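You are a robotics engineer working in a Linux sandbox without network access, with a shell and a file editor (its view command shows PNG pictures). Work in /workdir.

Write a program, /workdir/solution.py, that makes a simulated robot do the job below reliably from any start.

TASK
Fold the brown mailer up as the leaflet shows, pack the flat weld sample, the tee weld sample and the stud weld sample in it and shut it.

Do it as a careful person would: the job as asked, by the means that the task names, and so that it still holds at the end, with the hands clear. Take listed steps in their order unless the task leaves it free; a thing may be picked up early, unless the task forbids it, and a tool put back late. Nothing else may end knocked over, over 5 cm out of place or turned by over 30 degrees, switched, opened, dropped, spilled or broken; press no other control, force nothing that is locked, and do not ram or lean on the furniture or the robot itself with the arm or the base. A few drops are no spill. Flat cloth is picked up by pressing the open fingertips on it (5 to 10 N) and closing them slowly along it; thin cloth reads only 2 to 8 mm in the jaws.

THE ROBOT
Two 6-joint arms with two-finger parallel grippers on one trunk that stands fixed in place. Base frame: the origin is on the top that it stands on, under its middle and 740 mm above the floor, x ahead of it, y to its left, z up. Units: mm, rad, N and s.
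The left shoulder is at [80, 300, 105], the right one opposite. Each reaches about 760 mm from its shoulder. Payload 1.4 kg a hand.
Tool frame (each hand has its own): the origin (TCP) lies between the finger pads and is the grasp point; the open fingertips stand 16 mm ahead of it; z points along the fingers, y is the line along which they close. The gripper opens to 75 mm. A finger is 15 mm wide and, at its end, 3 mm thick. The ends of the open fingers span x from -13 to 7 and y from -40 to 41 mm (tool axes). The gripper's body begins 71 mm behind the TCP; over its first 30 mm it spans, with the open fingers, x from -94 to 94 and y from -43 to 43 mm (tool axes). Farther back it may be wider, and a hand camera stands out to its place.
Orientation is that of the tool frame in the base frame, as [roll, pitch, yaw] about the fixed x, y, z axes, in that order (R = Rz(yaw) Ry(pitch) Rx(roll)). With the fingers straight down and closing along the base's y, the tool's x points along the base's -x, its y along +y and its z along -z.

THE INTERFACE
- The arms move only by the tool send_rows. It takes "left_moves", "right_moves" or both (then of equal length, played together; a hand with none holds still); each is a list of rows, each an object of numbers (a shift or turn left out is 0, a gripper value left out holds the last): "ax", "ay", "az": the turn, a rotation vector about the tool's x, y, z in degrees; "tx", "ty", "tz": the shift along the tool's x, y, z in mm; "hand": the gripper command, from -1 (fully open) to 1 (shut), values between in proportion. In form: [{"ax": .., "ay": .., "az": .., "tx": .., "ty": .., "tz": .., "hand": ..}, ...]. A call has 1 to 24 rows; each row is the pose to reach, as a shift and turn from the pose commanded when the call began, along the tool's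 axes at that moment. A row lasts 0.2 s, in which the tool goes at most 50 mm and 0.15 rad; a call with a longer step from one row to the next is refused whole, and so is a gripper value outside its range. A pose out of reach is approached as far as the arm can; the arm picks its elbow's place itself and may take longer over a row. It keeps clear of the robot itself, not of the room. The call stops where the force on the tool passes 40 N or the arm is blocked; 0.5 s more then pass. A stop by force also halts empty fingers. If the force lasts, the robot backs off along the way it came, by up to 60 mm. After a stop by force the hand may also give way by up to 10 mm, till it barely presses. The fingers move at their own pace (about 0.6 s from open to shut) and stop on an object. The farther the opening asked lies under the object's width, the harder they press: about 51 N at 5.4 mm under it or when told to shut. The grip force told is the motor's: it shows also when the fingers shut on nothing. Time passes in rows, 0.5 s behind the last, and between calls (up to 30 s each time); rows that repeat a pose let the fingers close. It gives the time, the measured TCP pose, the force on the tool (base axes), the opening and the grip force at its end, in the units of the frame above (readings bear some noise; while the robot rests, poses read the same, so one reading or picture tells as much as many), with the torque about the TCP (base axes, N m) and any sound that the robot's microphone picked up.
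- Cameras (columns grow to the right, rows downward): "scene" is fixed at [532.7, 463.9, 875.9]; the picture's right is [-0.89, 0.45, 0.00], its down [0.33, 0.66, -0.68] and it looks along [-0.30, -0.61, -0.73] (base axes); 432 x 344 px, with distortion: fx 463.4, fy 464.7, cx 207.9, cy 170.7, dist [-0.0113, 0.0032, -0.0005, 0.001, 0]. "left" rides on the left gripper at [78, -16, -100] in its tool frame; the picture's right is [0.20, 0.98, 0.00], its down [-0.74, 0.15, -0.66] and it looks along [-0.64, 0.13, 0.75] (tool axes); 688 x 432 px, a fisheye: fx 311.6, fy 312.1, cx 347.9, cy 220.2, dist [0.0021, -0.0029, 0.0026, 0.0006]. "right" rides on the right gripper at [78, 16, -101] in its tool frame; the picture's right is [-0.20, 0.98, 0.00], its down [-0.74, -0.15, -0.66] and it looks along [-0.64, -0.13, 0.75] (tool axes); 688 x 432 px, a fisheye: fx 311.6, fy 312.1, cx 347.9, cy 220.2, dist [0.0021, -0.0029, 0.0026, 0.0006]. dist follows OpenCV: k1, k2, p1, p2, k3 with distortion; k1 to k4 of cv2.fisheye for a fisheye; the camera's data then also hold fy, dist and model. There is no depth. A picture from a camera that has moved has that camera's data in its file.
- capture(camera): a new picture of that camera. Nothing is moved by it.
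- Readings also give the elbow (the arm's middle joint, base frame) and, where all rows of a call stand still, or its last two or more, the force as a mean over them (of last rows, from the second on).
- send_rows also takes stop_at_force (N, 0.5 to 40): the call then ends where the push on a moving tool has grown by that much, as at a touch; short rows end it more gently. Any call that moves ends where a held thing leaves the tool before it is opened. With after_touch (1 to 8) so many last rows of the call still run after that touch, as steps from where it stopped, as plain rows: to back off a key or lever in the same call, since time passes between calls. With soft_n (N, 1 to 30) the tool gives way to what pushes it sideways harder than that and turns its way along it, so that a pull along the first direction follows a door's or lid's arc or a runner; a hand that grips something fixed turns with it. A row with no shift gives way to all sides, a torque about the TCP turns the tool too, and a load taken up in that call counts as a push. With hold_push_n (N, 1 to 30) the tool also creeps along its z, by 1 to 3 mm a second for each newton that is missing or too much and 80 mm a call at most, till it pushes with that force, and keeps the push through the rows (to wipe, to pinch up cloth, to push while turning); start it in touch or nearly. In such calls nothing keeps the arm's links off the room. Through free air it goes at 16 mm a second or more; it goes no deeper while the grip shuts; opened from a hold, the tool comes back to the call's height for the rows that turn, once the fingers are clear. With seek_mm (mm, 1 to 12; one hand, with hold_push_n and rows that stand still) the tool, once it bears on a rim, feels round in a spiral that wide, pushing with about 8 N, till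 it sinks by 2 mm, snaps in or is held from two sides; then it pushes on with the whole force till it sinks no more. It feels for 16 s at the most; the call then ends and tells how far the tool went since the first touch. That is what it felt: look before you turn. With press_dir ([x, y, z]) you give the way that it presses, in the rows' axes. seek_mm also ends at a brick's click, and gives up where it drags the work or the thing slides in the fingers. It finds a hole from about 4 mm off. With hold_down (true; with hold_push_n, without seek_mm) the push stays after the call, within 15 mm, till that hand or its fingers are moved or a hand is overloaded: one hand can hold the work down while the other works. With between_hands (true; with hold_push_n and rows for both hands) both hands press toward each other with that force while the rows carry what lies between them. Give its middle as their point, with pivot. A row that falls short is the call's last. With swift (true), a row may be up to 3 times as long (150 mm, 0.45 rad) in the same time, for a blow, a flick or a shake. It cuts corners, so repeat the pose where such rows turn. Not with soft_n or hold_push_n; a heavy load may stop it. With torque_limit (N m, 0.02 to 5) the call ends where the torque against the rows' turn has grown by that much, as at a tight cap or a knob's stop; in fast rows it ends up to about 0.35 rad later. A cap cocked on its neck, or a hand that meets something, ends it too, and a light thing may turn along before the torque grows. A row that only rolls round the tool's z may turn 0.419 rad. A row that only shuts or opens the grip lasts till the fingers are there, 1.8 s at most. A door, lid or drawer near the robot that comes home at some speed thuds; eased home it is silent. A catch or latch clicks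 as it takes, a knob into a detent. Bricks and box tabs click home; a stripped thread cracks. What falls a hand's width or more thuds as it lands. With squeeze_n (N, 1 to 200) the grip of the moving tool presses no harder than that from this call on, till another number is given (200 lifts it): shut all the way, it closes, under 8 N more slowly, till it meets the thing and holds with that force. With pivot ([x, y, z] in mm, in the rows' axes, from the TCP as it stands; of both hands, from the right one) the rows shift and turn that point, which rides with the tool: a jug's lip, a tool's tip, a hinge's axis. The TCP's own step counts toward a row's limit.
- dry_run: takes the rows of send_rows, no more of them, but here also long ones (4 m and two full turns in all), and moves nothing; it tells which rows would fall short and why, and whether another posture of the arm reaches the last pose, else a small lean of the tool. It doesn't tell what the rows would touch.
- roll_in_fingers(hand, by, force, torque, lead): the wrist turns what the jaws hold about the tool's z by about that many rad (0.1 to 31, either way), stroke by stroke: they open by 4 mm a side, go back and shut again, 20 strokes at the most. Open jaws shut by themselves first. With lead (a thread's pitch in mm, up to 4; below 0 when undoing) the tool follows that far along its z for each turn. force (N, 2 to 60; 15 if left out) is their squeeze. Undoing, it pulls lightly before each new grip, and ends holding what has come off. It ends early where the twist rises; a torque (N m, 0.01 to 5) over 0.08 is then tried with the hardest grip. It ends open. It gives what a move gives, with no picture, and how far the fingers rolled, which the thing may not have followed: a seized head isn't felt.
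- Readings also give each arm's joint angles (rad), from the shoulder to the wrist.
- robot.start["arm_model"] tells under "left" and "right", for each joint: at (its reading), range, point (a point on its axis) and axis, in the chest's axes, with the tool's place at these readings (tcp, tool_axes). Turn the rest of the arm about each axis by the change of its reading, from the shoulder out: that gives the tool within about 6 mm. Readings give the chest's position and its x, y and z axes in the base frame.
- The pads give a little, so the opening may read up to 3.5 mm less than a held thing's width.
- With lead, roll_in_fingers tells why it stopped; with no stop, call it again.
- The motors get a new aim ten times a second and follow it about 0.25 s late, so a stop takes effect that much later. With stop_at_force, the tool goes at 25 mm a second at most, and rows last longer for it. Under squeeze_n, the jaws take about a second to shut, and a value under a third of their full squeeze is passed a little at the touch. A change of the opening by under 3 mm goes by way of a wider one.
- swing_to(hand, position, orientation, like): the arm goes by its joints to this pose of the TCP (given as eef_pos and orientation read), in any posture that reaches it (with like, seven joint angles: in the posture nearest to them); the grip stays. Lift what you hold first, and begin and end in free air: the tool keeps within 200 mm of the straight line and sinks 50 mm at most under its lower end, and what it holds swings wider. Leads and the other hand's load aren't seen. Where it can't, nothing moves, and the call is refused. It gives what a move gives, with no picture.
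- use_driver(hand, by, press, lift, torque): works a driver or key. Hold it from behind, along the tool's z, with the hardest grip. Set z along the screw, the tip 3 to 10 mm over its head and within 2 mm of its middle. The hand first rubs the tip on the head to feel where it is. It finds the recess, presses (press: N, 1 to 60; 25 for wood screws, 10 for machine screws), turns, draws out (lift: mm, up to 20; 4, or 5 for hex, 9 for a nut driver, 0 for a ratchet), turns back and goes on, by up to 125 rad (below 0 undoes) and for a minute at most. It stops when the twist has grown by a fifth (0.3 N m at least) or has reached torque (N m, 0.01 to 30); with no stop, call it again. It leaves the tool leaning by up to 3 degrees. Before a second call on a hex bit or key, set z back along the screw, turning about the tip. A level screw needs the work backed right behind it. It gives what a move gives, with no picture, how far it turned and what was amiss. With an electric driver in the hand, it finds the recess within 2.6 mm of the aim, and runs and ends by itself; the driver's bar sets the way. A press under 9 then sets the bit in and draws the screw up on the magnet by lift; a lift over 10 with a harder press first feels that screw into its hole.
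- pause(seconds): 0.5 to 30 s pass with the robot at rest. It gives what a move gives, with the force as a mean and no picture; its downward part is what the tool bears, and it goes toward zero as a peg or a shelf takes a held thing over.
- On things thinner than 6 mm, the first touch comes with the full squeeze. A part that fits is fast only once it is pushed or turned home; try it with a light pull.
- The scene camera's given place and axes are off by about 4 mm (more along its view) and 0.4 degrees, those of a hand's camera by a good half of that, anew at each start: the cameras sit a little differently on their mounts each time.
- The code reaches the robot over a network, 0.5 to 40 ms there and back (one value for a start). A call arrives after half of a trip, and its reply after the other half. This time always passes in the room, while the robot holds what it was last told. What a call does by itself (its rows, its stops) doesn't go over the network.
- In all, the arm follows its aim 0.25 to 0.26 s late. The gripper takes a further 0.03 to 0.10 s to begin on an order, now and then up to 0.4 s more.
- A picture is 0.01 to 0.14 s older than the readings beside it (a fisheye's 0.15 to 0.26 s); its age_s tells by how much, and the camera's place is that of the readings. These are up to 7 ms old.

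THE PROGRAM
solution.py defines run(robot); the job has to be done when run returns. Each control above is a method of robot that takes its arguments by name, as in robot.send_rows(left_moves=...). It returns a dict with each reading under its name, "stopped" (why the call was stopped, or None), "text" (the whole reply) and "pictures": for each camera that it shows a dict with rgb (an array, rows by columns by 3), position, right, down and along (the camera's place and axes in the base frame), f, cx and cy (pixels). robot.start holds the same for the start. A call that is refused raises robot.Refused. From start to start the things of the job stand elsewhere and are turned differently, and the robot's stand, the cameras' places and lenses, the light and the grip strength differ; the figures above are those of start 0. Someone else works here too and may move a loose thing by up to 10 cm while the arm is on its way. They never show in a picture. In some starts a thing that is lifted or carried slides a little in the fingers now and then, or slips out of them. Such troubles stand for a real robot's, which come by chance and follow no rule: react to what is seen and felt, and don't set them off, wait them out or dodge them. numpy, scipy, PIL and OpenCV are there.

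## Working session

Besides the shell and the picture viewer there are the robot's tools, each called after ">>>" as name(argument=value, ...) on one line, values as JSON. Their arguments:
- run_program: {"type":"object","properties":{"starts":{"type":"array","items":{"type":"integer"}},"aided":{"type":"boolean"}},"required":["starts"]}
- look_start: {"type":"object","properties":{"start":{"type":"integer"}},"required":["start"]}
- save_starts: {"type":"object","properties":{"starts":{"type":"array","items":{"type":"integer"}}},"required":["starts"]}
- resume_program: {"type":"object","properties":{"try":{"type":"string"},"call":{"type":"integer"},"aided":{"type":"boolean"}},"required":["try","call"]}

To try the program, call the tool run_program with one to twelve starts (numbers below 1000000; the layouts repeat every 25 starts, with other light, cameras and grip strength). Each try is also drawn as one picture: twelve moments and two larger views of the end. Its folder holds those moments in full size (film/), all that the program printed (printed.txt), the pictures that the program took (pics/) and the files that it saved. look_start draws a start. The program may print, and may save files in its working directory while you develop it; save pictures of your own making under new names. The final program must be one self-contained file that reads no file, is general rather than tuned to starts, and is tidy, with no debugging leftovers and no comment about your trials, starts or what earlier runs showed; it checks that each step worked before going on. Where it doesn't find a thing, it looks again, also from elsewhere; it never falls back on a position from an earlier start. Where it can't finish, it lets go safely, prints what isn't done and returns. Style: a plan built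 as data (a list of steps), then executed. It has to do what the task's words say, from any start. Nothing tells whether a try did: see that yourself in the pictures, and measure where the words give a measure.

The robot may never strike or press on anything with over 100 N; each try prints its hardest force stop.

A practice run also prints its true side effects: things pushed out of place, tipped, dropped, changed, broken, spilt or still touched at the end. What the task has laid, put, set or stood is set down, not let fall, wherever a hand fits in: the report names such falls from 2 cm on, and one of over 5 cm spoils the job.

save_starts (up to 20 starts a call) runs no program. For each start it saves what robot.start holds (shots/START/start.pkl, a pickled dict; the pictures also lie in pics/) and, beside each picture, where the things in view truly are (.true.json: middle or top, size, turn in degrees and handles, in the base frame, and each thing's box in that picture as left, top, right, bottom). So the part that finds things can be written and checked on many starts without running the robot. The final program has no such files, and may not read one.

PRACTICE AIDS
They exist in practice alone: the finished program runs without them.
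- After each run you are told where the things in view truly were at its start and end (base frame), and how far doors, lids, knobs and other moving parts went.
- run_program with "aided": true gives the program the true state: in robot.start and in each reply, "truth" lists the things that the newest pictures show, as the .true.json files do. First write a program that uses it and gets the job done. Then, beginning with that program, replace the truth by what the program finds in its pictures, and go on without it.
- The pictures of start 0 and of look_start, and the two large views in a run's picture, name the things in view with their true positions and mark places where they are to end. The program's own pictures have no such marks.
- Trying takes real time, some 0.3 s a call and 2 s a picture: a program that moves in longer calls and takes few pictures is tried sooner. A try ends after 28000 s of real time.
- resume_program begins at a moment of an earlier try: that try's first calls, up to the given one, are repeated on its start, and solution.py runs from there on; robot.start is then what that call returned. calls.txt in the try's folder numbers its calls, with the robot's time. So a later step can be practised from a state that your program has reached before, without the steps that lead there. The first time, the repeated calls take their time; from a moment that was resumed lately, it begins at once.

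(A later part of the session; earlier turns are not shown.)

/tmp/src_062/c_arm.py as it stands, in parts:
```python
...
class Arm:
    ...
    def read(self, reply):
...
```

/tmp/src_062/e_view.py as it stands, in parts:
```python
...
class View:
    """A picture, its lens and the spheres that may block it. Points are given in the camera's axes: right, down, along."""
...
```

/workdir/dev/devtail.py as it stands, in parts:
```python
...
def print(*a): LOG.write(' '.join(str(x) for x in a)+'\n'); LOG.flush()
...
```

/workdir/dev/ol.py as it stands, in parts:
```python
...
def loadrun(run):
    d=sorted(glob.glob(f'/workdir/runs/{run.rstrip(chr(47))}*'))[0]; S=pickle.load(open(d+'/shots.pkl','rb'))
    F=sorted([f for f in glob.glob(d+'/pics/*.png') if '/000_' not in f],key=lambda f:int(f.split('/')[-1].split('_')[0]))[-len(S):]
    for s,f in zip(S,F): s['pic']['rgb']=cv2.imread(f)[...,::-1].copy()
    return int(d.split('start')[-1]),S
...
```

View /workdir/runs/062_start0/film.png

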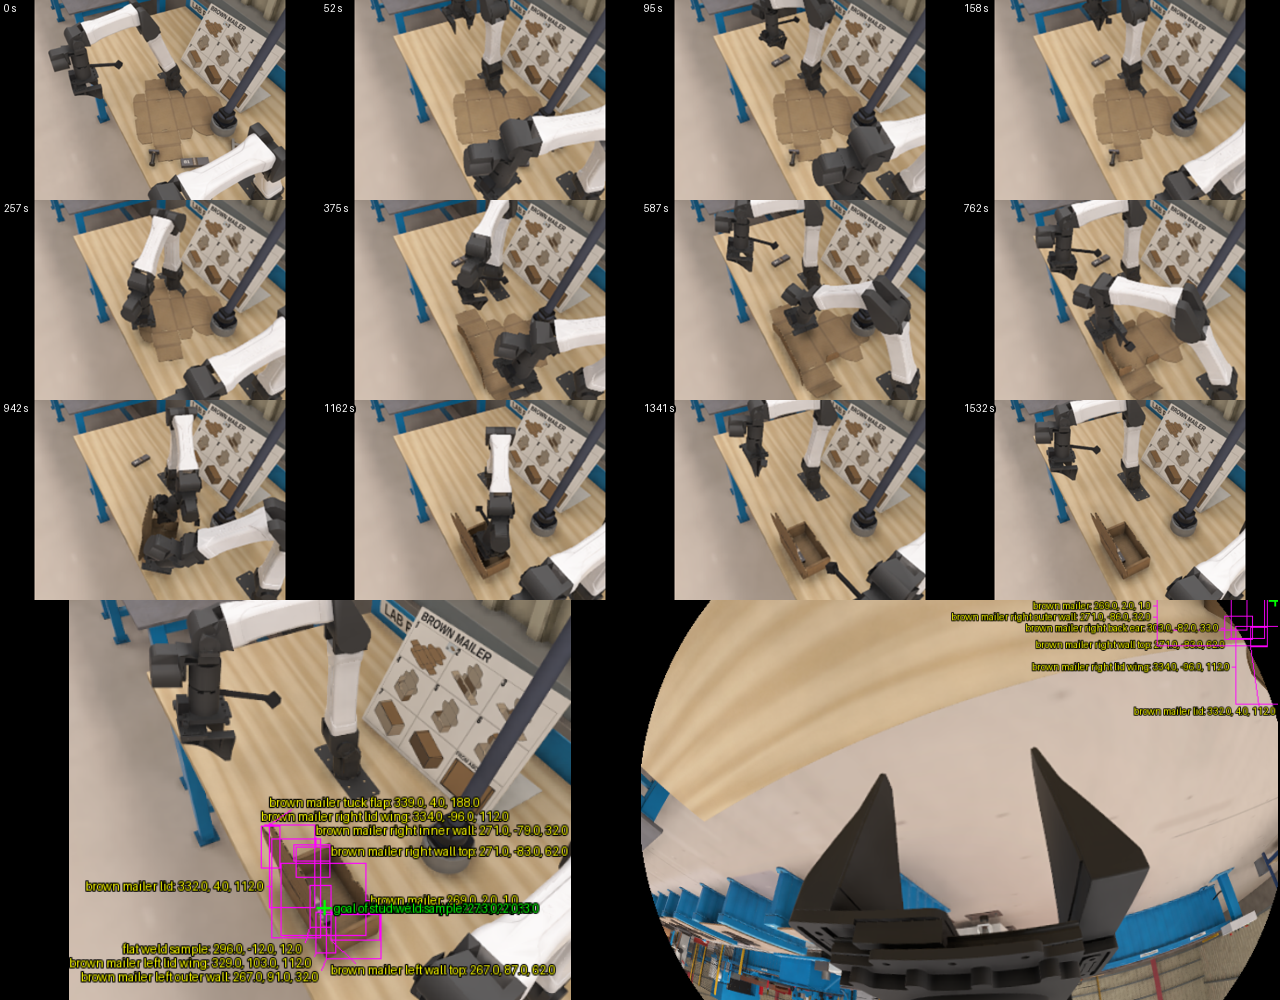

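```bash
cd /workdir && cat src/e_view.py; cat > /tmp/w1.py <<'E'
exec(open('/workdir/dev/ol.py').read())
for run in ['062_start0','062_start7','062_start5','062_start12','062_start17','062_start1','062_start24']:
    st,S=loadrun(run)
    for cam in ('left','right'):
        w=[(s['call'],View(s['pic'],np.zeros((0,4))).warm) for s in S if s['cam']==cam]
        print(run,cam,' '.join('%d'%(100*x) for c,x in w))
E
python3 /tmp/w1.py
```

```text
# ---------------------------------------------------------------- pictures

class View:
    """A picture, its lens and the spheres that may block it. Points are given in the camera's axes: right, down, along."""

    def __init__(self, picture, blockers=POLE):
        self.blockers = blockers
        self.rgb = picture["rgb"].astype(np.float32)
        self.focus = np.array([picture["f"], picture["fy"]])
        self.middle = np.array([picture["cx"], picture["cy"]])
        self.bend, self.fisheye = picture["dist"], picture["model"] == "fisheye"
        axes = np.array([picture["right"], picture["down"], picture["along"]]).T
        u, _, v = np.linalg.svd(axes)
        self.given = rigid(u @ v, picture["position"])
        self.grey = self.rgb.mean(2)
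        self.level = np.log(self.grey + 6)
        self.slopes = {}
        self.smooth = cv2.GaussianBlur(self.rgb, (0, 0), 0.7)
        red, _, blue = self.smooth[self.grey > 40].T
        self.warm = np.percentile((red - blue) / (red + blue + 20), 88)
        warmth = cv2.GaussianBlur(3 * self.rgb[..., 0] - 2 * self.rgb[..., 2], (0, 0), 1)
        dark = (warmth < 0.68 * np.percentile(self.grey, 70)).astype(np.uint8)
        dark = cv2.morphologyEx(dark, cv2.MORPH_OPEN, np.ones((9, 9) if self.fisheye else (4, 4), np.uint8))
        self.usable = 1 - cv2.dilate(dark, np.ones((9, 9), np.uint8)).astype(np.float32)

    def pixels(self, points):
        x, y, z = np.moveaxis(points, -1, 0)
        k = self.bend
        if self.fisheye:
            off = np.hypot(x, y) + 1e-9
            angle = np.arctan2(off, z)
            square = np.minimum(angle ** 2, 2)
            scale = angle * (1 + square * (k[0] + square * (k[1] + square * (k[2] + square * k[3])))) / off
            u, v = x * scale, y * scale
        else:
            x, y = x / np.maximum(z, 1), y / np.maximum(z, 1)
            square = np.minimum(x * x + y * y, 2)
            scale = 1 + square * (k[0] + square * (k[1] + square * k[4]))
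            u = x * scale + 2 * k[2] * x * y + k[3] * (square + 2 * x * x)
            v = y * scale + k[2] * (square + 2 * y * y) + 2 * k[3] * x * y
        return np.stack([u, v], -1) * self.focus + self.middle

    @staticmethod
    def sample(image, pixels):
        """An image's values at pixels, zero outside it."""
        flat = pixels.reshape(-1, 2).astype(np.float32)
        grid = np.resize(flat, (len(flat) // 512 + 1, 512, 2))
        values = cv2.remap(image, grid, None, cv2.INTER_LINEAR).reshape(-1, *image.shape[2:])
        return values[:len(flat)].reshape(*pixels.shape[:-1], *image.shape[2:])

    def slope(self, pixels, normals, blur):
        """The step in log brightness at pixels, across lines with these normals."""
        if blur not in self.slopes:
            smooth = cv2.GaussianBlur(self.level, (0, 0), blur)
            self.slopes[blur] = np.dstack(np.gradient(smooth)[::-1]) * 2.5 * np.hypot(blur, 1)
        return (self.sample(self.slopes[blur], pixels) * normals).sum(-1)

    def fingertip(self, near):
        """The pixel of the fingertip's end near a pixel, or None where it doesn't stand out."""
        left, top = np.round(near - 20).astype(int)
        patch = cv2.resize(cv2.GaussianBlur(self.grey, (0, 0), 0.7)[top:top + 41, left:left + 41], None, fx=4, fy=4)
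        finger, behind = np.percentile(patch[110:], 8), np.median(patch[:80])
        _, labels, sizes, _ = cv2.connectedComponentsWithStats((patch < (finger + behind) / 2).astype(np.uint8))
        if behind < 1.5 * finger or len(sizes) < 2:
            return None
        rows, columns = np.nonzero(labels == 1 + sizes[1:, cv2.CC_STAT_AREA].argmax())
        end = rows < rows.min() + 12
        if rows.min() < 8 or np.ptp(columns[end]) > 56:
            return None
        return (np.array([columns[end].mean(), rows.min()]) - 1.5) / 4 + (left, top)
062_start0 left 21 21 20 21 16 18 14 10 19 19 20 21 21 21 21 21 21 21 21 21 21 21 21 21 21 23 23 24 25 24 26 19 15 17 24 23 16 18 14 10 21 24 15 17 24 23 16 18 13 10 21 23 15 17 24 23 16 18 14 10 21 24
062_start0 right 21 21 21 20 21 20 19 18 21 21 21 21 21 21 21 21 21 21 21 21 21 21 21 21 21 21 21 21 22 22 22 22 24 23 23 19 22 22 22 18 17 24 23 18 17 18 18 24 22 18 17 24 23 18 18 18 18 24 22 18 17 24 23 18 18 18 18 24 22
062_start7 left 24 25 25 24 24 22 22 25 25 25 25 25 25 25 25 24 25 25 25 25 25 25 25 25 25 25 25 25 25 25 25 25 28 28 28 29 28 32 22 27 21 21 29 28 21 21 22 22 29 26 21 21 29 28 21 29 29 21 22 22 26 21 21 29 28 21
062_start7 right 25 25 24 25 20 22 20 25 25 25 25 25 25 25 25 25 25 25 25 25 27 27 27 27 29 28 29 13 27 16 19 30 28 20 21 20 29 13 27 17 19 30 28 20 22 29 29 21 20 13 27 16 19 30 28 20
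062_start5 left 20 21 20 21 20 20 18 18 21 21 21 21 21 21 21 21 21 21 21 21 21 21 21 21 21 21 21 21 21 21 21 21 21 24 23 24 25 25 25 18 23 24 18 25 25 19 22 17 16 24 23 17 18 18 18 24 21 17 16 25 23 17 17 17 18 24 21 17 16 24 23 17 17 18 17 24 21 17 16 24 23 17 17 18 17
062_start5 right 23 23 22 22 17 18 12 22 22 22 23 23 23 23 23 22 22 23 22 22 22 24 24 23 24 26 24 25 10 24 13 17 26 25 17 18 13 25 10 23 13 17 26 25 17 18 13 25 10 24 13 17 26 25 17 18 13 25 10 24 13 17 26 25 17 18 13
062_start12 left 23 23 21 23 22 20 20 22 23 23 23 23 23 23 24 24 24 24 24 23 24 23 24 23 28 27 26 28 27 30 21 26 27 20 20 19 17 23 19 21 26 26 21 26 20 19 17 23 19 21 26 26 21 26 20 19 17 23 19 21 26 26 21 26 20 19 18 23
062_start12 right 19 19 19 19 20 20 20 20 20 20 20 20 20 20 20 20 20 20 19 20 20 19 19 21 22 20 22 22 21 22 13 16 14 11 22 7 13 24 22 24 13 16 14 12 22 7 13 24 22 24 13 16 14 11 22 7 13 24 23 24 13 16 14 11 22
062_start17 left 23 23 23 23 19 20 17 13 21 20 17 18 20 23 23 23 24 24 24 23 23 24 24 24 23 23 23 23 24 26 26 26 27 26 28 21 25 19 20 17 13 24 17 19 26 26 25 19 20 17 13 24 17 19 26 26 25 26 19 20 17 13 24 17 19 26 25
062_start17 right 20 20 20 18 19 19 19 17 18 19 19 18 20 20 20 20 20 20 20 20 20 20 20 20 20 20 19 20 20 20 20 21 21 21 21 23 21 21 17 21 21 22 21 16 16 17 17 21 16 16 22 22 21 16 16 17 17 21 16 16 22 22 22 21 16 16 17 17 21 16 16 23
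062_start1 left 28 28 27 28 23 24 21 17 25 28 27 28 28 27 27 28 28 28 28 27 28 27 28 28 31 30 31 32 31 32 20 26 26 27 26
062_start1 right 25 25 25 24 24 23 22 22 24 25 23 25 25 25 25 25 25 25 25 25 25 25 25 25 25 25 25 25 25 25 25 25 25 25 25 26 26 26 26 28 26 26 22 26 26 23 27 27 23 27 27 26 27 27 23 23 23 26 23 28 27 24 26 24
062_start24 left 23 23 23 23 19 22 20 19 13 22 23 23 23 23 23 23 23 23 23 23 24 23 24 23 23 23 25 26 26 26 29 29 29 30 31 30 30 26 24 26 24 26 24 27 24 27 24 24 23 23 24 26 24 27 24 27 24
062_start24 right 23 24 23 23 21 22 21 21 22 22 23 23 23 24 23 23 23 23 24 23 24 24 23 23 23 24 23 24 23 23 24 24 24 24 24
```

```bash
cd /workdir && awk '/ 15 fold the other/{f=1} f' runs/062_start1/log.txt | sed 's/  */ /g' | cut -c1-170
```

```text
== 693 15 fold the other side t=1196
699 look r s194 d 0,1,-1 top+:88/93 inner+:92/86 top-:89/92 
704 r 25,-57,40 e -1,3,2 F 5,-1,1 w2.4/59 M272,2,-88 
708 look r s182 d 0,0,0 top+:88/93 inner+:92/86 top-:89/92 inner-:92/87 
713 samples flat 0.92 d1,0,0 tee 0.71 d0,1,3
717 r 447,-4,24 e 1,2,-4 F 0,1,-7 w29.8/59 flat:271,-452,26/-124/t0 
718 r 447,-4,32 e 1,1,-5 F 1,-1,-7 w29.8/59 flat:271,-453,32/-124/t0 
719 r 447,-4,100 e 4,4,-5 F 0,0,-7 w29.8/59 flat:273,-456,100/-124/t1 
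721 r 16,0,100 e -1,-9,-3 F 6,-3,-6 w29.8/59 flat@8,-11,102/179/t17 
722 r 16,0,92 e 2,-6,-1 F -5,2,-2 w29.8/58 flat@11,-7,96/179/t19 
724 look r s134 d 0,1,0 top+:88/93 inner+:92/86 top-:89/92 
725 r 17,-1,91 e 0,-1,0 F 8,-3,-6 w29.8/59 flat@9,-4,97/-180/t19 
726 r 16,29,22 e -1,-1,3 F -1,-1,0 w29.8/58 flat@6,25,31/-180/t20 
727 r 16,29,22 e 1,0,-2 F -4,1,-2 w29.8/58 flat@7,26,26/-180/t20 
728 r 16,29,12 e 1,-1,-2 F 6,-4,0 w29.8/59 flat@8,25,16/-180/t20 
729 r 16,29,12 e 0,1,-1 F 1,-1,0 w37.8/0 flat@8,28,12/-180/t0 
732 look r s119 d 0,1,0 top+:88/93 inner+:93/86 
== 732 16 pack the flat sample t=1258
736 samples stud 0.86 d2,0,-1 tee 0.58 d1,0,1
740 r 526,-117,24 e 0,0,-5 F 0,0,-6 w9.6/59 tee:170,-541,25/26/t0 
741 r 526,-117,32 e 1,0,-5 F 0,1,-4 w9.6/58 tee:170,-543,33/26/t0 
742 r 526,-117,100 e 5,2,-5 F 0,0,-3 w9.6/59 tee:172,-547,101/26/t1 
744 r 54,-16,100 e 3,-3,1 F 4,-3,-4 w9.6/59 tee@39,-20,108/-90/t1 
745 r 54,-16,92 e 3,-2,3 F 0,-1,1 w9.6/59 tee@40,-20,102/-90/t1 
747 look r s128 d 0,1,0 top+:88/93 inner+:93/86 
748 r 53,-17,92 e 1,-1,1 F 2,-3,-1 w9.6/58 tee@38,-19,99/-90/t1 
749 r 54,-16,17 e 1,-1,1 F 0,0,2 w9.6/59 tee@38,-18,25/-90/t1 
750 r 54,-16,7 e -1,-1,-1 F -1,0,1 w9.6/59 tee@37,-17,13/-90/t1 
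754 look r s133 d 0,1,0 top+:88/93 inner+:93/86 
== 754 17 pack the tee sample t=1291
759 samples stud 0.88 d1,-1,1
762 r 552,-223,4 e -1,-1,-1 F 1,0,2 w12.0/59 stud:57,-560,11/-89/t0 
763 r 552,-223,24 e 1,0,-4 F 1,0,-4 w12.0/59 stud:57,-563,27/-89/t0 
764 r 552,-223,32 e 3,0,-4 F 0,0,-5 w12.0/58 stud:57,-565,34/-89/t0 
765 r 552,-223,100 e 7,-1,-6 F 1,2,-4 w12.0/59 stud:57,-569,101/-89/t1 
767 r -16,-16,100 e 0,-4,2 F 4,-2,-1 w12.0/58 stud@-24,-20,110/-180/t2 
768 r -16,-16,92 e 2,-4,1 F -5,3,1 w12.0/59 stud@-22,-20,100/-180/t2 
770 look r s90 d 0,0,0 top+:88/93 inner-:93/87 
772 r -16,-16,92 e 0,0,0 F -1,1,2 w12.0/59 stud@-24,-17,100/-180/t1 
773 r -16,-16,17 e -1,1,2 F 0,-1,2 w12.0/59 stud@-25,-16,27/-180/t1 
774 r -16,-16,17 e 0,-1,-1 F -1,1,0 w12.0/59 stud@-23,-16,24/-180/t1 
775 r -16,-16,7 e 0,0,-1 F 0,0,2 w12.0/58 stud@-24,-16,14/-180/t1 
779 look r s71 d 0,0,0 top+:88/93 inner-:93/87 
== 779 18 pack the stud sample t=1328
782 look r s164 d 0,0,0 top+:88/93 inner+:93/86 
787 r 30,-55,40 e -3,3,1 F -8,2,9 w2.4/59 M267,-164,-89 
791 look r s156 d 0,-1,-1 front:86/89 top+:88/93 inner+:93/86 
# route r 14 rows margin 5, 0.2s
796 look l s28 d 0,-1,-1 top+:88/93 inner+:93/86 
802 l -55,42,137 e 2,-2,4 F 0,-4,1 w2.2/59 M273,-164,-92 tuck=124 
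804 l -55,36,170 e 1,-1,0 F 0,-2,0 w2.0/58 M271,-166,-89 tuck=80 
805 l -55,36,170 e 1,0,0 F -3,-2,0 w30.0/0 tuck=74 
808 look s s146 d 0,1,-1 tuck:78/74 top+:88/93 inner+:93/87 
== 808 19 fold the tuck flap t=1385
# route r 15 rows margin -3, 0.3s
812 look r s154 d 0,1,0 front:86/89 tuck:80/74 top+:88/93 inner+:93/87 
814 r 48,-52,40 e 1,0,-1 F -1,0,0 w2.8/13 M269,-166,-90 
817 r 46,-49,40 e 2,-3,1 F 7,-3,-2 w2.4/58 M265,-2,-90 
821 look l s131 d 2,1,0 front:86/90 top+:88/93 inner+:93/87 inner-:93/87 
826 l -118,56,109 e 1,-4,1 F -3,7,0 w34.8/0 wing-=24 
827 l -104,49,108 e 2,-4,3 F -2,-3,-1 w52.0/0 wing-=52 
828 l -77,54,108 e 3,0,5 F -3,-4,0 w57.6/0 wing-=100 
829 l -51,53,108 e 0,0,1 F -3,-4,0 w16.0/0 lid=3 wing-=155 
831 l -95,50,107 e 1,4,0 F 1,5,-1 w56.4/0 wing-=93 
832 l -142,49,144 e 0,6,-1 F 1,0,-3 w56.4/0 lid=-0 
834 look l s37 d 2,1,0 front:87/90 top+:88/92 inner+:93/87 
== 837 20 fold the first wing t=1446
# route l 28 rows margin 0, 0.4s
843 look l s182 d 1,0,1 front:86/90 tuck:80/74 top+:89/92 inner-:94/88 
845 l -48,-51,40 e 1,-2,-2 F -6,-1,1 w2.8/30 M263,-1,-89 
852 look r s112 d -1,1,-1 front:86/90 top+:89/92 inner+:93/87 inner-:94/88 
856 r 116,53,109 e -1,-4,1 F 3,6,0 w35.2/0 wing+=24 
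857 r 102,46,108 e -1,-5,3 F 2,-4,0 w51.8/0 wing+=59 
858 r 76,52,108 e -3,-1,5 F 3,-5,0 w57.8/0 wing+=102 
859 r 49,51,108 e 0,0,2 F 3,-3,-3 w14.2/1 lid=4 wing+=159 
860 wait wing+=153
861 r 93,48,107 e -1,2,1 F -2,1,-1 w56.0/0 lid=-0 wing+=96 
864 look r s62 d 0,1,0 front:87/90 wing+:92/96 top+:89/92 inner-:94/88 
== 867 21 fold the second wing t=1508
# route r 27 rows margin 0, 0.8s
873 look r s156 d 0,1,0 front:87/90 tuck:80/73 inner+:93/88 
878 r 23,-52,40 e 0,-1,2 F -6,4,4 w2.4/59 M243,-4,-73 
882 look r s144 d 0,1,0 tuck:80/73 inner+:94/88 
-- 882 lower_lid
883 r 23,-52,205 e -1,-1,0 F 0,1,-3 w50.0/0 
885 r 39,64,214 e 3,-4,0 F 0,-1,1 w48.0/0 
887 look r s83 d 1,1,0 tuck:80/73 inner+:94/88 
888 r 40,64,214 e 1,-1,-1 F 1,-7,-3 w48.0/0 
889 r 40,64,214 e 0,0,-1 F 0,0,-1 w48.0/0 
890 r 19,55,151 e -2,-2,3 F 1,5,5 w31.2/0 lid=2 tuck=120 
891 r 19,5,128 e -2,5,3 F 0,4,5 w30.2/2 back=91 lid=20 tuck=128 top-=91 inner-=88 
892 r 18,7,128 e -1,4,1 F 1,2,2 w29.0/3 M241,-5,-74 tuck=133 
893 r 18,10,128 e 0,2,0 F 1,0,3 w30.4/1 M239,-6,-75 
894 r 18,-4,103 e 1,-8,-3 F 2,-2,6 w29.4/3 M231,-9,-75 lid=49 tuck=136 stud@-24,-12,13/179/t0 
895 r 18,-4,103 e 1,-5,-3 F 1,1,4 w31.6/1 lid=47 
896 r 18,-4,103 e 1,-4,-3 F 0,0,2 w31.4/1 
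897 r 18,-4,103 e 1,-2,-2 F 1,0,4 w31.4/1 tuck=138 
898 r 18,-14,75 e -1,-2,0 F -1,2,4 w31.6/3 lid=68 
899 r 16,-18,87 e 0,25,4 F 0,3,3 w60.8/8 M214,-14,-68 lid=25 tuck=120 flat@11,35,12/-180/t0 tee@37,-10,12/-90/t0 stud@-25,-2,13/173/t0 
900 r 16,-3,87 e 1,11,1 F 3,4,3 w61.6/4 M200,-20,-68 lid=22 tee@38,-16,12/-88/t0 stud@-25,4,13/171/t0 
901 r 16,4,87 e 0,4,0 F 1,7,3 w64.4/4 M193,-22,-67 tuck=118 tee@38,-13,12/-88/t0 
902 r 16,4,87 e 0,4,0 F 2,3,4 w64.4/5 
-- 902 press_lid
903 r 16,1,67 e 0,12,9 F 13,-3,24 w65.2/10 back=84 lid=36 tuck=130 top+=91 inner+=88 
904 r 16,1,67 e 1,12,8 F 11,1,26 w65.2/9 
906 r 20,9,75 e -6,7,10 F 0,7,5 w64.8/7 M183,-23,-63 lid=34 tuck=127 
908 r 18,16,165 e -2,7,-3 F 0,-3,-1 w63.6/0 M178,-26,-67 lid=15 tuck=66 
908 r 18,16,165 e -2,7,-3 F 0,-3,-1 w63.6/0 
909 wait lid=18
910 look r FAILED s-96 d 66,23,-6 back:87/84 lid:44/18 tuck:77/66 inner+:94/89 top-:93/90 inner-:94/89 
911 r 41,14,204 e 1,5,-5 F -2,-5,-4 w63.6/0 lid=25 
913 look r FAILED s-73 d 66,23,-6 back:87/84 lid:44/25 tuck:77/66 inner+:94/89 top-:93/90 inner-:94/89 
915 look s FAILED s-89 d 66,23,-6 back:87/84 lid:44/25 tuck:77/66 inner+:94/89 top-:93/90 inner-:94/89 
Trying to shut the lid: the mailer isn't where it was.
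TROUBLE recover
917 look s FAILED s-66 d 66,23,-6 back:87/84 lid:44/25 tuck:77/66 inner+:94/89 top-:93/90 inner-:94/89 
921 look l s52 d -2,0,-1 back:90/84 lid:89/25 tuck:88/66 inner+:94/89 
923 r 110,39,130 e 4,4,-6 F 5,-3,-4 w74.4/0 M128,33,-82 lid=36 flat@18,36,12/-180/t0 tee:181,-66,12/-155/t0 stud@-16,6,13/167/t0 
925 look r FAILED s-4 d 48,-59,14 back:90/84 lid:89/36 tuck:88/66 inner+:94/89 tee@48,-10,12/-88/t0
926 r 86,133,130 e 5,1,-5 F 4,-4,-2 w74.6/0 lid=34 
928 look r FAILED s-17 d 48,-59,14 back:90/84 lid:89/34 tuck:88/66 inner+:94/89 
931 look r s130 d 0,-3,0 back:90/84 lid:89/34 tuck:87/66 inner+:94/89 inner-:95/89 
== 931 recovered t=1651
== 931 22 shut the lid t=1651
== 937 23 take the hands away t=1660
```

View /workdir/runs/062_start1/film.png

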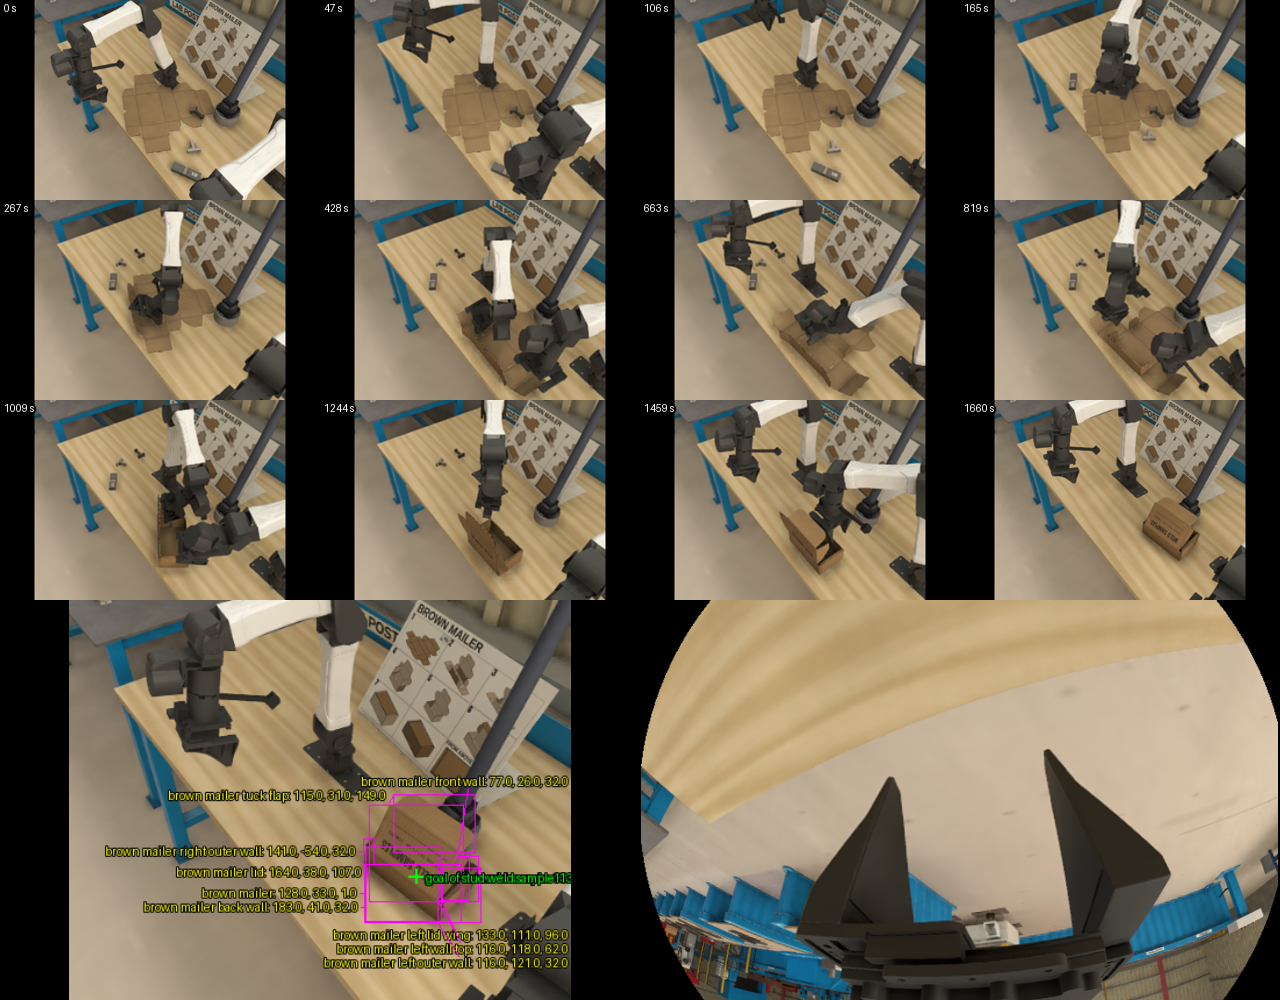

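```bash
cd /workdir && awk '/ 13 fold the second front/{f=1} f' runs/062_start24/log.txt | sed 's/  */ /g' | cut -c1-150 | head -110
```

```text
== 415 13 fold the second front ear t=779
420 look l s172 d 0,-1,0 top+:-2/1 inner+:41/38 
422 l 24,-55,40 e 0,3,1 F -2,-2,4 w2.9/12 M277,5,91 front=89 
425 l 27,-56,40 e -3,3,1 F -6,3,6 w2.4/59 M270,-13,160 
426 l 27,-56,40 e -2,3,0 F -5,3,0 w49.6/0 front=85 
429 look l s250 d -1,-1,0 top+:-2/1 inner+:41/38 
434 look r s255 d -1,-1,0 top+:-3/1 inner+:41/38 
436 r 25,-53,40 e 1,1,0 F 3,9,-1 w2.9/13 M271,-11,160 front=89 
439 r 26,-55,40 e 0,1,1 F -6,0,2 w2.4/59 M271,-23,-130 
440 r 26,-55,40 e 0,0,1 F -1,0,0 w49.6/0 front=85 
443 look r s290 d 0,-2,0 top+:-3/1 inner+:41/38 
447 look r s253 d -1,-1,1 top+:-3/1 inner+:41/38 
451 r 82,84,28 e 3,0,0 F -1,2,2 w2.1/60 M266,-26,-129 be+=88 
452 r 84,25,32 e 0,-2,0 F 2,-3,14 w1.9/60 M264,-23,-126 back=90 
453 r 90,26,32 e 1,-2,-2 F 2,-6,23 w2.1/60 be+=81 
457 look l s176 d -1,1,0 back ear+:77/80 top+:-3/1 inner+:41/38 
460 l -188,-12,17 e 4,0,0 F 0,-3,6 w31.3/6 inner-=45 
461 l -155,-13,38 e 0,2,-1 F -3,6,0 w2.2/59 M266,-23,-126 outer-=5 top-=10 inner-=74 
463 l -105,-9,104 e 3,1,-5 F -2,2,-10 w2.1/60 outer-=79 top-=-3 inner-=6 
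465 l -134,-10,89 e 5,-1,-1 F 3,4,0 w2.1/60 outer-=57 top-=1 inner-=26 
466 l -134,-10,89 e 4,0,-1 F 0,-3,-2 w50.2/0 outer-=45 
469 look l s179 d 0,1,0 back ear+:76/81 top+:-3/1 inner+:41/38 inner-:31/26 
475 l -91,-10,73 e 0,0,-1 F -3,5,1 w0.0/33 outer-=88 
476 l -88,-10,71 e 1,0,-1 F -5,2,4 w0.0/33 outer-=90 top-=7 inner-=36 
477 l -87,-8,71 e 2,-1,-2 F -5,1,6 w0.0/32 M267,-22,-124 top-=14 inner-=47 
478 l -85,-8,71 e 3,-2,-2 F -8,4,11 w0.0/33 be-=97 top-=30 inner-=42 
479 l -83,-8,69 e 4,-2,-2 F -6,4,11 w0.0/33 be-=100 fe-=94 top-=52 inner-=30 
480 l -82,-8,67 e 4,-1,-2 F -5,1,9 w0.0/33 top-=74 inner-=28 
481 l -81,-8,65 e 3,-1,-1 F -6,1,14 w0.0/33 top-=80 
483 l -111,-8,125 e 2,5,-2 F 0,1,-3 w0.0/33 fe-=91 top-=46 
485 look l s27 d -2,0,-1 back ear+:76/82 top+:-3/1 inner+:41/38 inner-:32/27 
-- 485 roll_in
486 l -111,-8,135 e 1,3,-2 F 0,1,-3 w0.0/33 
487 l -140,-5,135 e -1,-2,-3 F -4,5,2 w56.7/0 
488 l -140,-5,78 e 1,-4,-1 F 1,0,2 w56.7/0 outer-=52 
489 l -140,-5,78 e -1,1,-2 F -2,4,1 w56.7/0 
490 l -140,-5,78 e -1,2,-2 F 1,0,-2 w56.7/0 
491 l -140,-5,78 e -1,1,0 F 0,2,-4 w56.7/0 
492 l -71,-7,49 e 1,-1,1 F -5,4,0 w55.9/0 wing-=-2 be-=90 outer-=89 top-=56 inner-=36 
493 l -65,-1,30 e 0,1,6 F -2,-6,2 w56.1/0 top-=65 inner-=51 
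494 l -67,1,22 e -1,2,3 F -3,-6,0 w46.0/1 top-=68 inner-=67 
495 l -67,1,22 e 0,2,2 F -1,-5,2 w48.1/0 top-=71 inner-=64 
496 l -67,1,22 e 0,1,1 F -3,3,4 w48.1/1 
498 r 92,19,32 e -3,2,-1 F 2,-1,17 w2.1/60 be+=83 fe-=90 inner-=111 
499 l -85,4,13 e 1,1,1 F 0,4,3 w9.2/7 
499 l -85,4,13 e 1,1,1 F 0,4,3 w9.2/7 
500 l -85,2,13 e 1,1,1 F -2,-6,1 w8.4/59 
502 l -83,2,12 e 0,-2,0 F -1,0,20 w8.4/59 
503 l -84,3,12 e 0,-8,-7 F -1,-3,5 w8.5/51 
504 l -83,-6,5 e -1,1,1 F 0,4,4 w22.3/0 inner-=107 
505 l -82,1,13 e -1,-5,-4 F 0,-1,0 w14.5/1 
506 l -68,2,22 e 0,-3,-2 F -1,6,1 w48.0/0 outer-=86 top-=56 inner-=83 
507 l -68,2,22 e -1,-3,-2 F 0,-2,2 w48.0/0 
508 l -68,2,22 e -1,-2,-2 F 0,-5,-1 w48.0/1 
509 l -67,1,22 e -1,-2,-2 F 0,3,1 w48.0/0 
510 l -86,4,13 e 3,-3,-1 F -4,-10,2 w9.2/17 M265,-24,-123 outer-=90 top-=70 inner-=110 
511 l -86,3,13 e 1,-2,-1 F 0,-6,2 w8.7/59 
513 l -84,2,10 e -1,-2,0 F 1,-3,22 w8.7/60 
514 l -84,2,10 e 2,-6,-6 F 0,1,12 w9.8/21 
515 l -82,-4,4 e -1,1,1 F 0,-1,4 w9.4/20 
516 l -82,4,13 e 0,-4,-3 F 0,1,-5 w14.5/1 top-=69 inner-=106 
517 l -68,3,22 e -1,4,2 F 0,0,2 w47.7/0 back=91 top-=67 inner-=73 
518 l -68,3,22 e 1,3,1 F -1,1,3 w47.7/0 
519 l -68,3,22 e 1,3,1 F -2,5,0 w47.7/0 inner-=71 
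520 l -68,3,22 e 0,3,1 F -1,-4,-1 w47.7/0 
521 l -86,4,13 e 3,0,2 F -3,-6,2 w9.2/16 top-=70 inner-=110 
522 l -86,4,13 e 3,0,2 F -1,-7,3 w8.5/59 
524 l -84,4,12 e -1,-1,0 F 3,-1,19 w8.5/60 
525 l -84,4,12 e -1,-1,0 F 2,-2,19 w8.5/60 
526 l -85,3,12 e 0,2,2 F -1,-8,1 w8.5/60 
527 l -84,4,13 e 1,-2,-1 F 3,4,1 w14.7/0 inner-=106 
528 l -74,-4,37 e 0,-3,-2 F 1,6,0 w37.8/0 top-=66 inner-=73 
529 l -99,-39,86 e 1,3,0 F 1,0,-4 w37.8/0 wing-=0 inner-=71 
531 look l s113 d -1,2,0 back ear+:75/84 top+:-3/1 inner+:42/38 top-:79/66 inner-:101/70 
532 l -99,-39,110 e 2,4,1 F 0,0,-3 w37.8/0 inner-=68 
# route l 14 rows margin 5, 0.0s
533 l -83,-11,110 e 2,0,1 F -2,-6,-4 w0.0/46 outer-=88 
536 l -83,-11,67 e 1,2,0 F 0,0,2 w0.0/46 top-=64 
537 l -83,-11,63 e 0,2,1 F 0,1,18 w0.0/45 top-=79 inner-=53 
538 l -83,-11,63 e 0,1,-1 F 0,-1,21 w0.0/46 top-=84 inner-=49 
539 l -83,-11,63 e -1,0,-4 F -1,-1,23 w0.0/46 inner-=47 
540 l -83,-11,71 e 1,4,-3 F 0,-1,-3 w0.0/46 fe-=87 outer-=62 top-=52 inner-=60 
541 l -83,-11,100 e 1,6,-1 F -1,-1,-2 w0.0/45 outer-=52 top-=49 
544 l -85,-33,63 e -2,-9,0 F 1,-3,9 w34.0/0 fe-=82 outer-=48 top-=53 inner-=67 
546 look l s134 d -1,2,0 back ear+:75/84 top+:-3/1 inner+:41/38 front ear-:90/82 outer-:90/48 top-:88/53 inner-:92/67 
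547 l -84,-22,39 e -16,-10,0 F -2,-5,10 w34.6/3 M268,-25,-124 fe-=84 outer-=16 top-=77 inner-=63 
548 l -84,-22,39 e -15,-8,-2 F -8,-5,14 w34.9/5 outer-=14 top-=79 
549 l -84,-22,39 e -15,-6,-2 F -11,-12,13 w34.9/5 top-=84 inner-=58 
550 l -84,-22,39 e 5,2,-1 F -2,-2,1 w34.0/0 be-=98 fe-=95 outer-=21 top-=74 inner-=81 
551 l -83,-9,13 e 22,4,1 F 1,-4,7 w34.0/0 M270,-25,-126 be+=81 fe-=104 outer-=24 top-=69 inner-=100 
552 l -85,-5,13 e 18,4,2 F -4,-3,8 w3.6/59 M268,-26,-124 front=82 be+=83 be-=108 fe-=109 outer-=21 top-=57 inner-=82 
Working at a side: the left hand has missed the side.
554 l -85,-6,13 e 24,9,3 F -1,1,4 w27.4/0 be-=102 fe-=101 outer-=14 inner-=80 
555 l -84,-36,59 e 27,17,4 F -1,0,-2 w27.4/0 front=76 be-=91 fe-=95 outer-=28 inner-=66 
556 l -84,-36,90 e 5,4,0 F 0,-1,-2 w27.4/0 fe-=91 
559 l -82,-16,83 e 0,-6,2 F 0,0,2 w0.0/46 top-=49 
562 l -82,-16,63 e -2,0,-4 F 0,-1,2 w0.0/46 outer-=24 inner-=68 
563 l -82,-16,63 e -5,1,-9 F 1,-1,4 w0.0/45 outer-=20 
564 l -82,-16,63 e -5,2,-12 F 0,-4,6 w0.0/46 fe-=89 outer-=18 inner-=71 
565 l -82,-16,71 e -1,5,-4 F 1,0,-2 w0.0/45 outer-=28 inner-=65 
568 l -84,-38,110 e 2,-6,-2 F 1,4,2 w34.0/0 front=81 
569 l -84,-38,63 e 2,-8,-1 F -1,-1,3 w34.0/0 top-=52 inner-=72 
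571 look l s132 d -4,2,0 back ear+:75/82 top+:-3/1 inner+:41/38 outer-:89/28 top-:88/53 inner-:92/72 
572 l -83,-22,39 e 1,-6,0 F 0,-1,4 w34.0/0 be-=93 outer-=21 top-=64 inner-=88 
573 l -83,-23,39 e 0,0,1 F -1,-3,3 w34.0/0 M270,-26,-125 fe-=91 
574 l -83,-5,13 e -1,1,0 F 1,-1,4 w34.0/0 be-=90 outer-=10 top-=77 inner-=106 
575 l -83,-5,13 e -1,2,0 F -1,-5,3 w2.2/60 outer-=24 inner-=103 
Working at a side: the left hand has missed the side.
577 l -83,-5,13 e 1,2,0 F 0,-1,1 w26.1/0 outer-=18 inner-=107 
578 l -82,-35,59 e 4,11,1 F -2,-1,-2 w26.2/0 outer-=26 top-=56 inner-=77 
```

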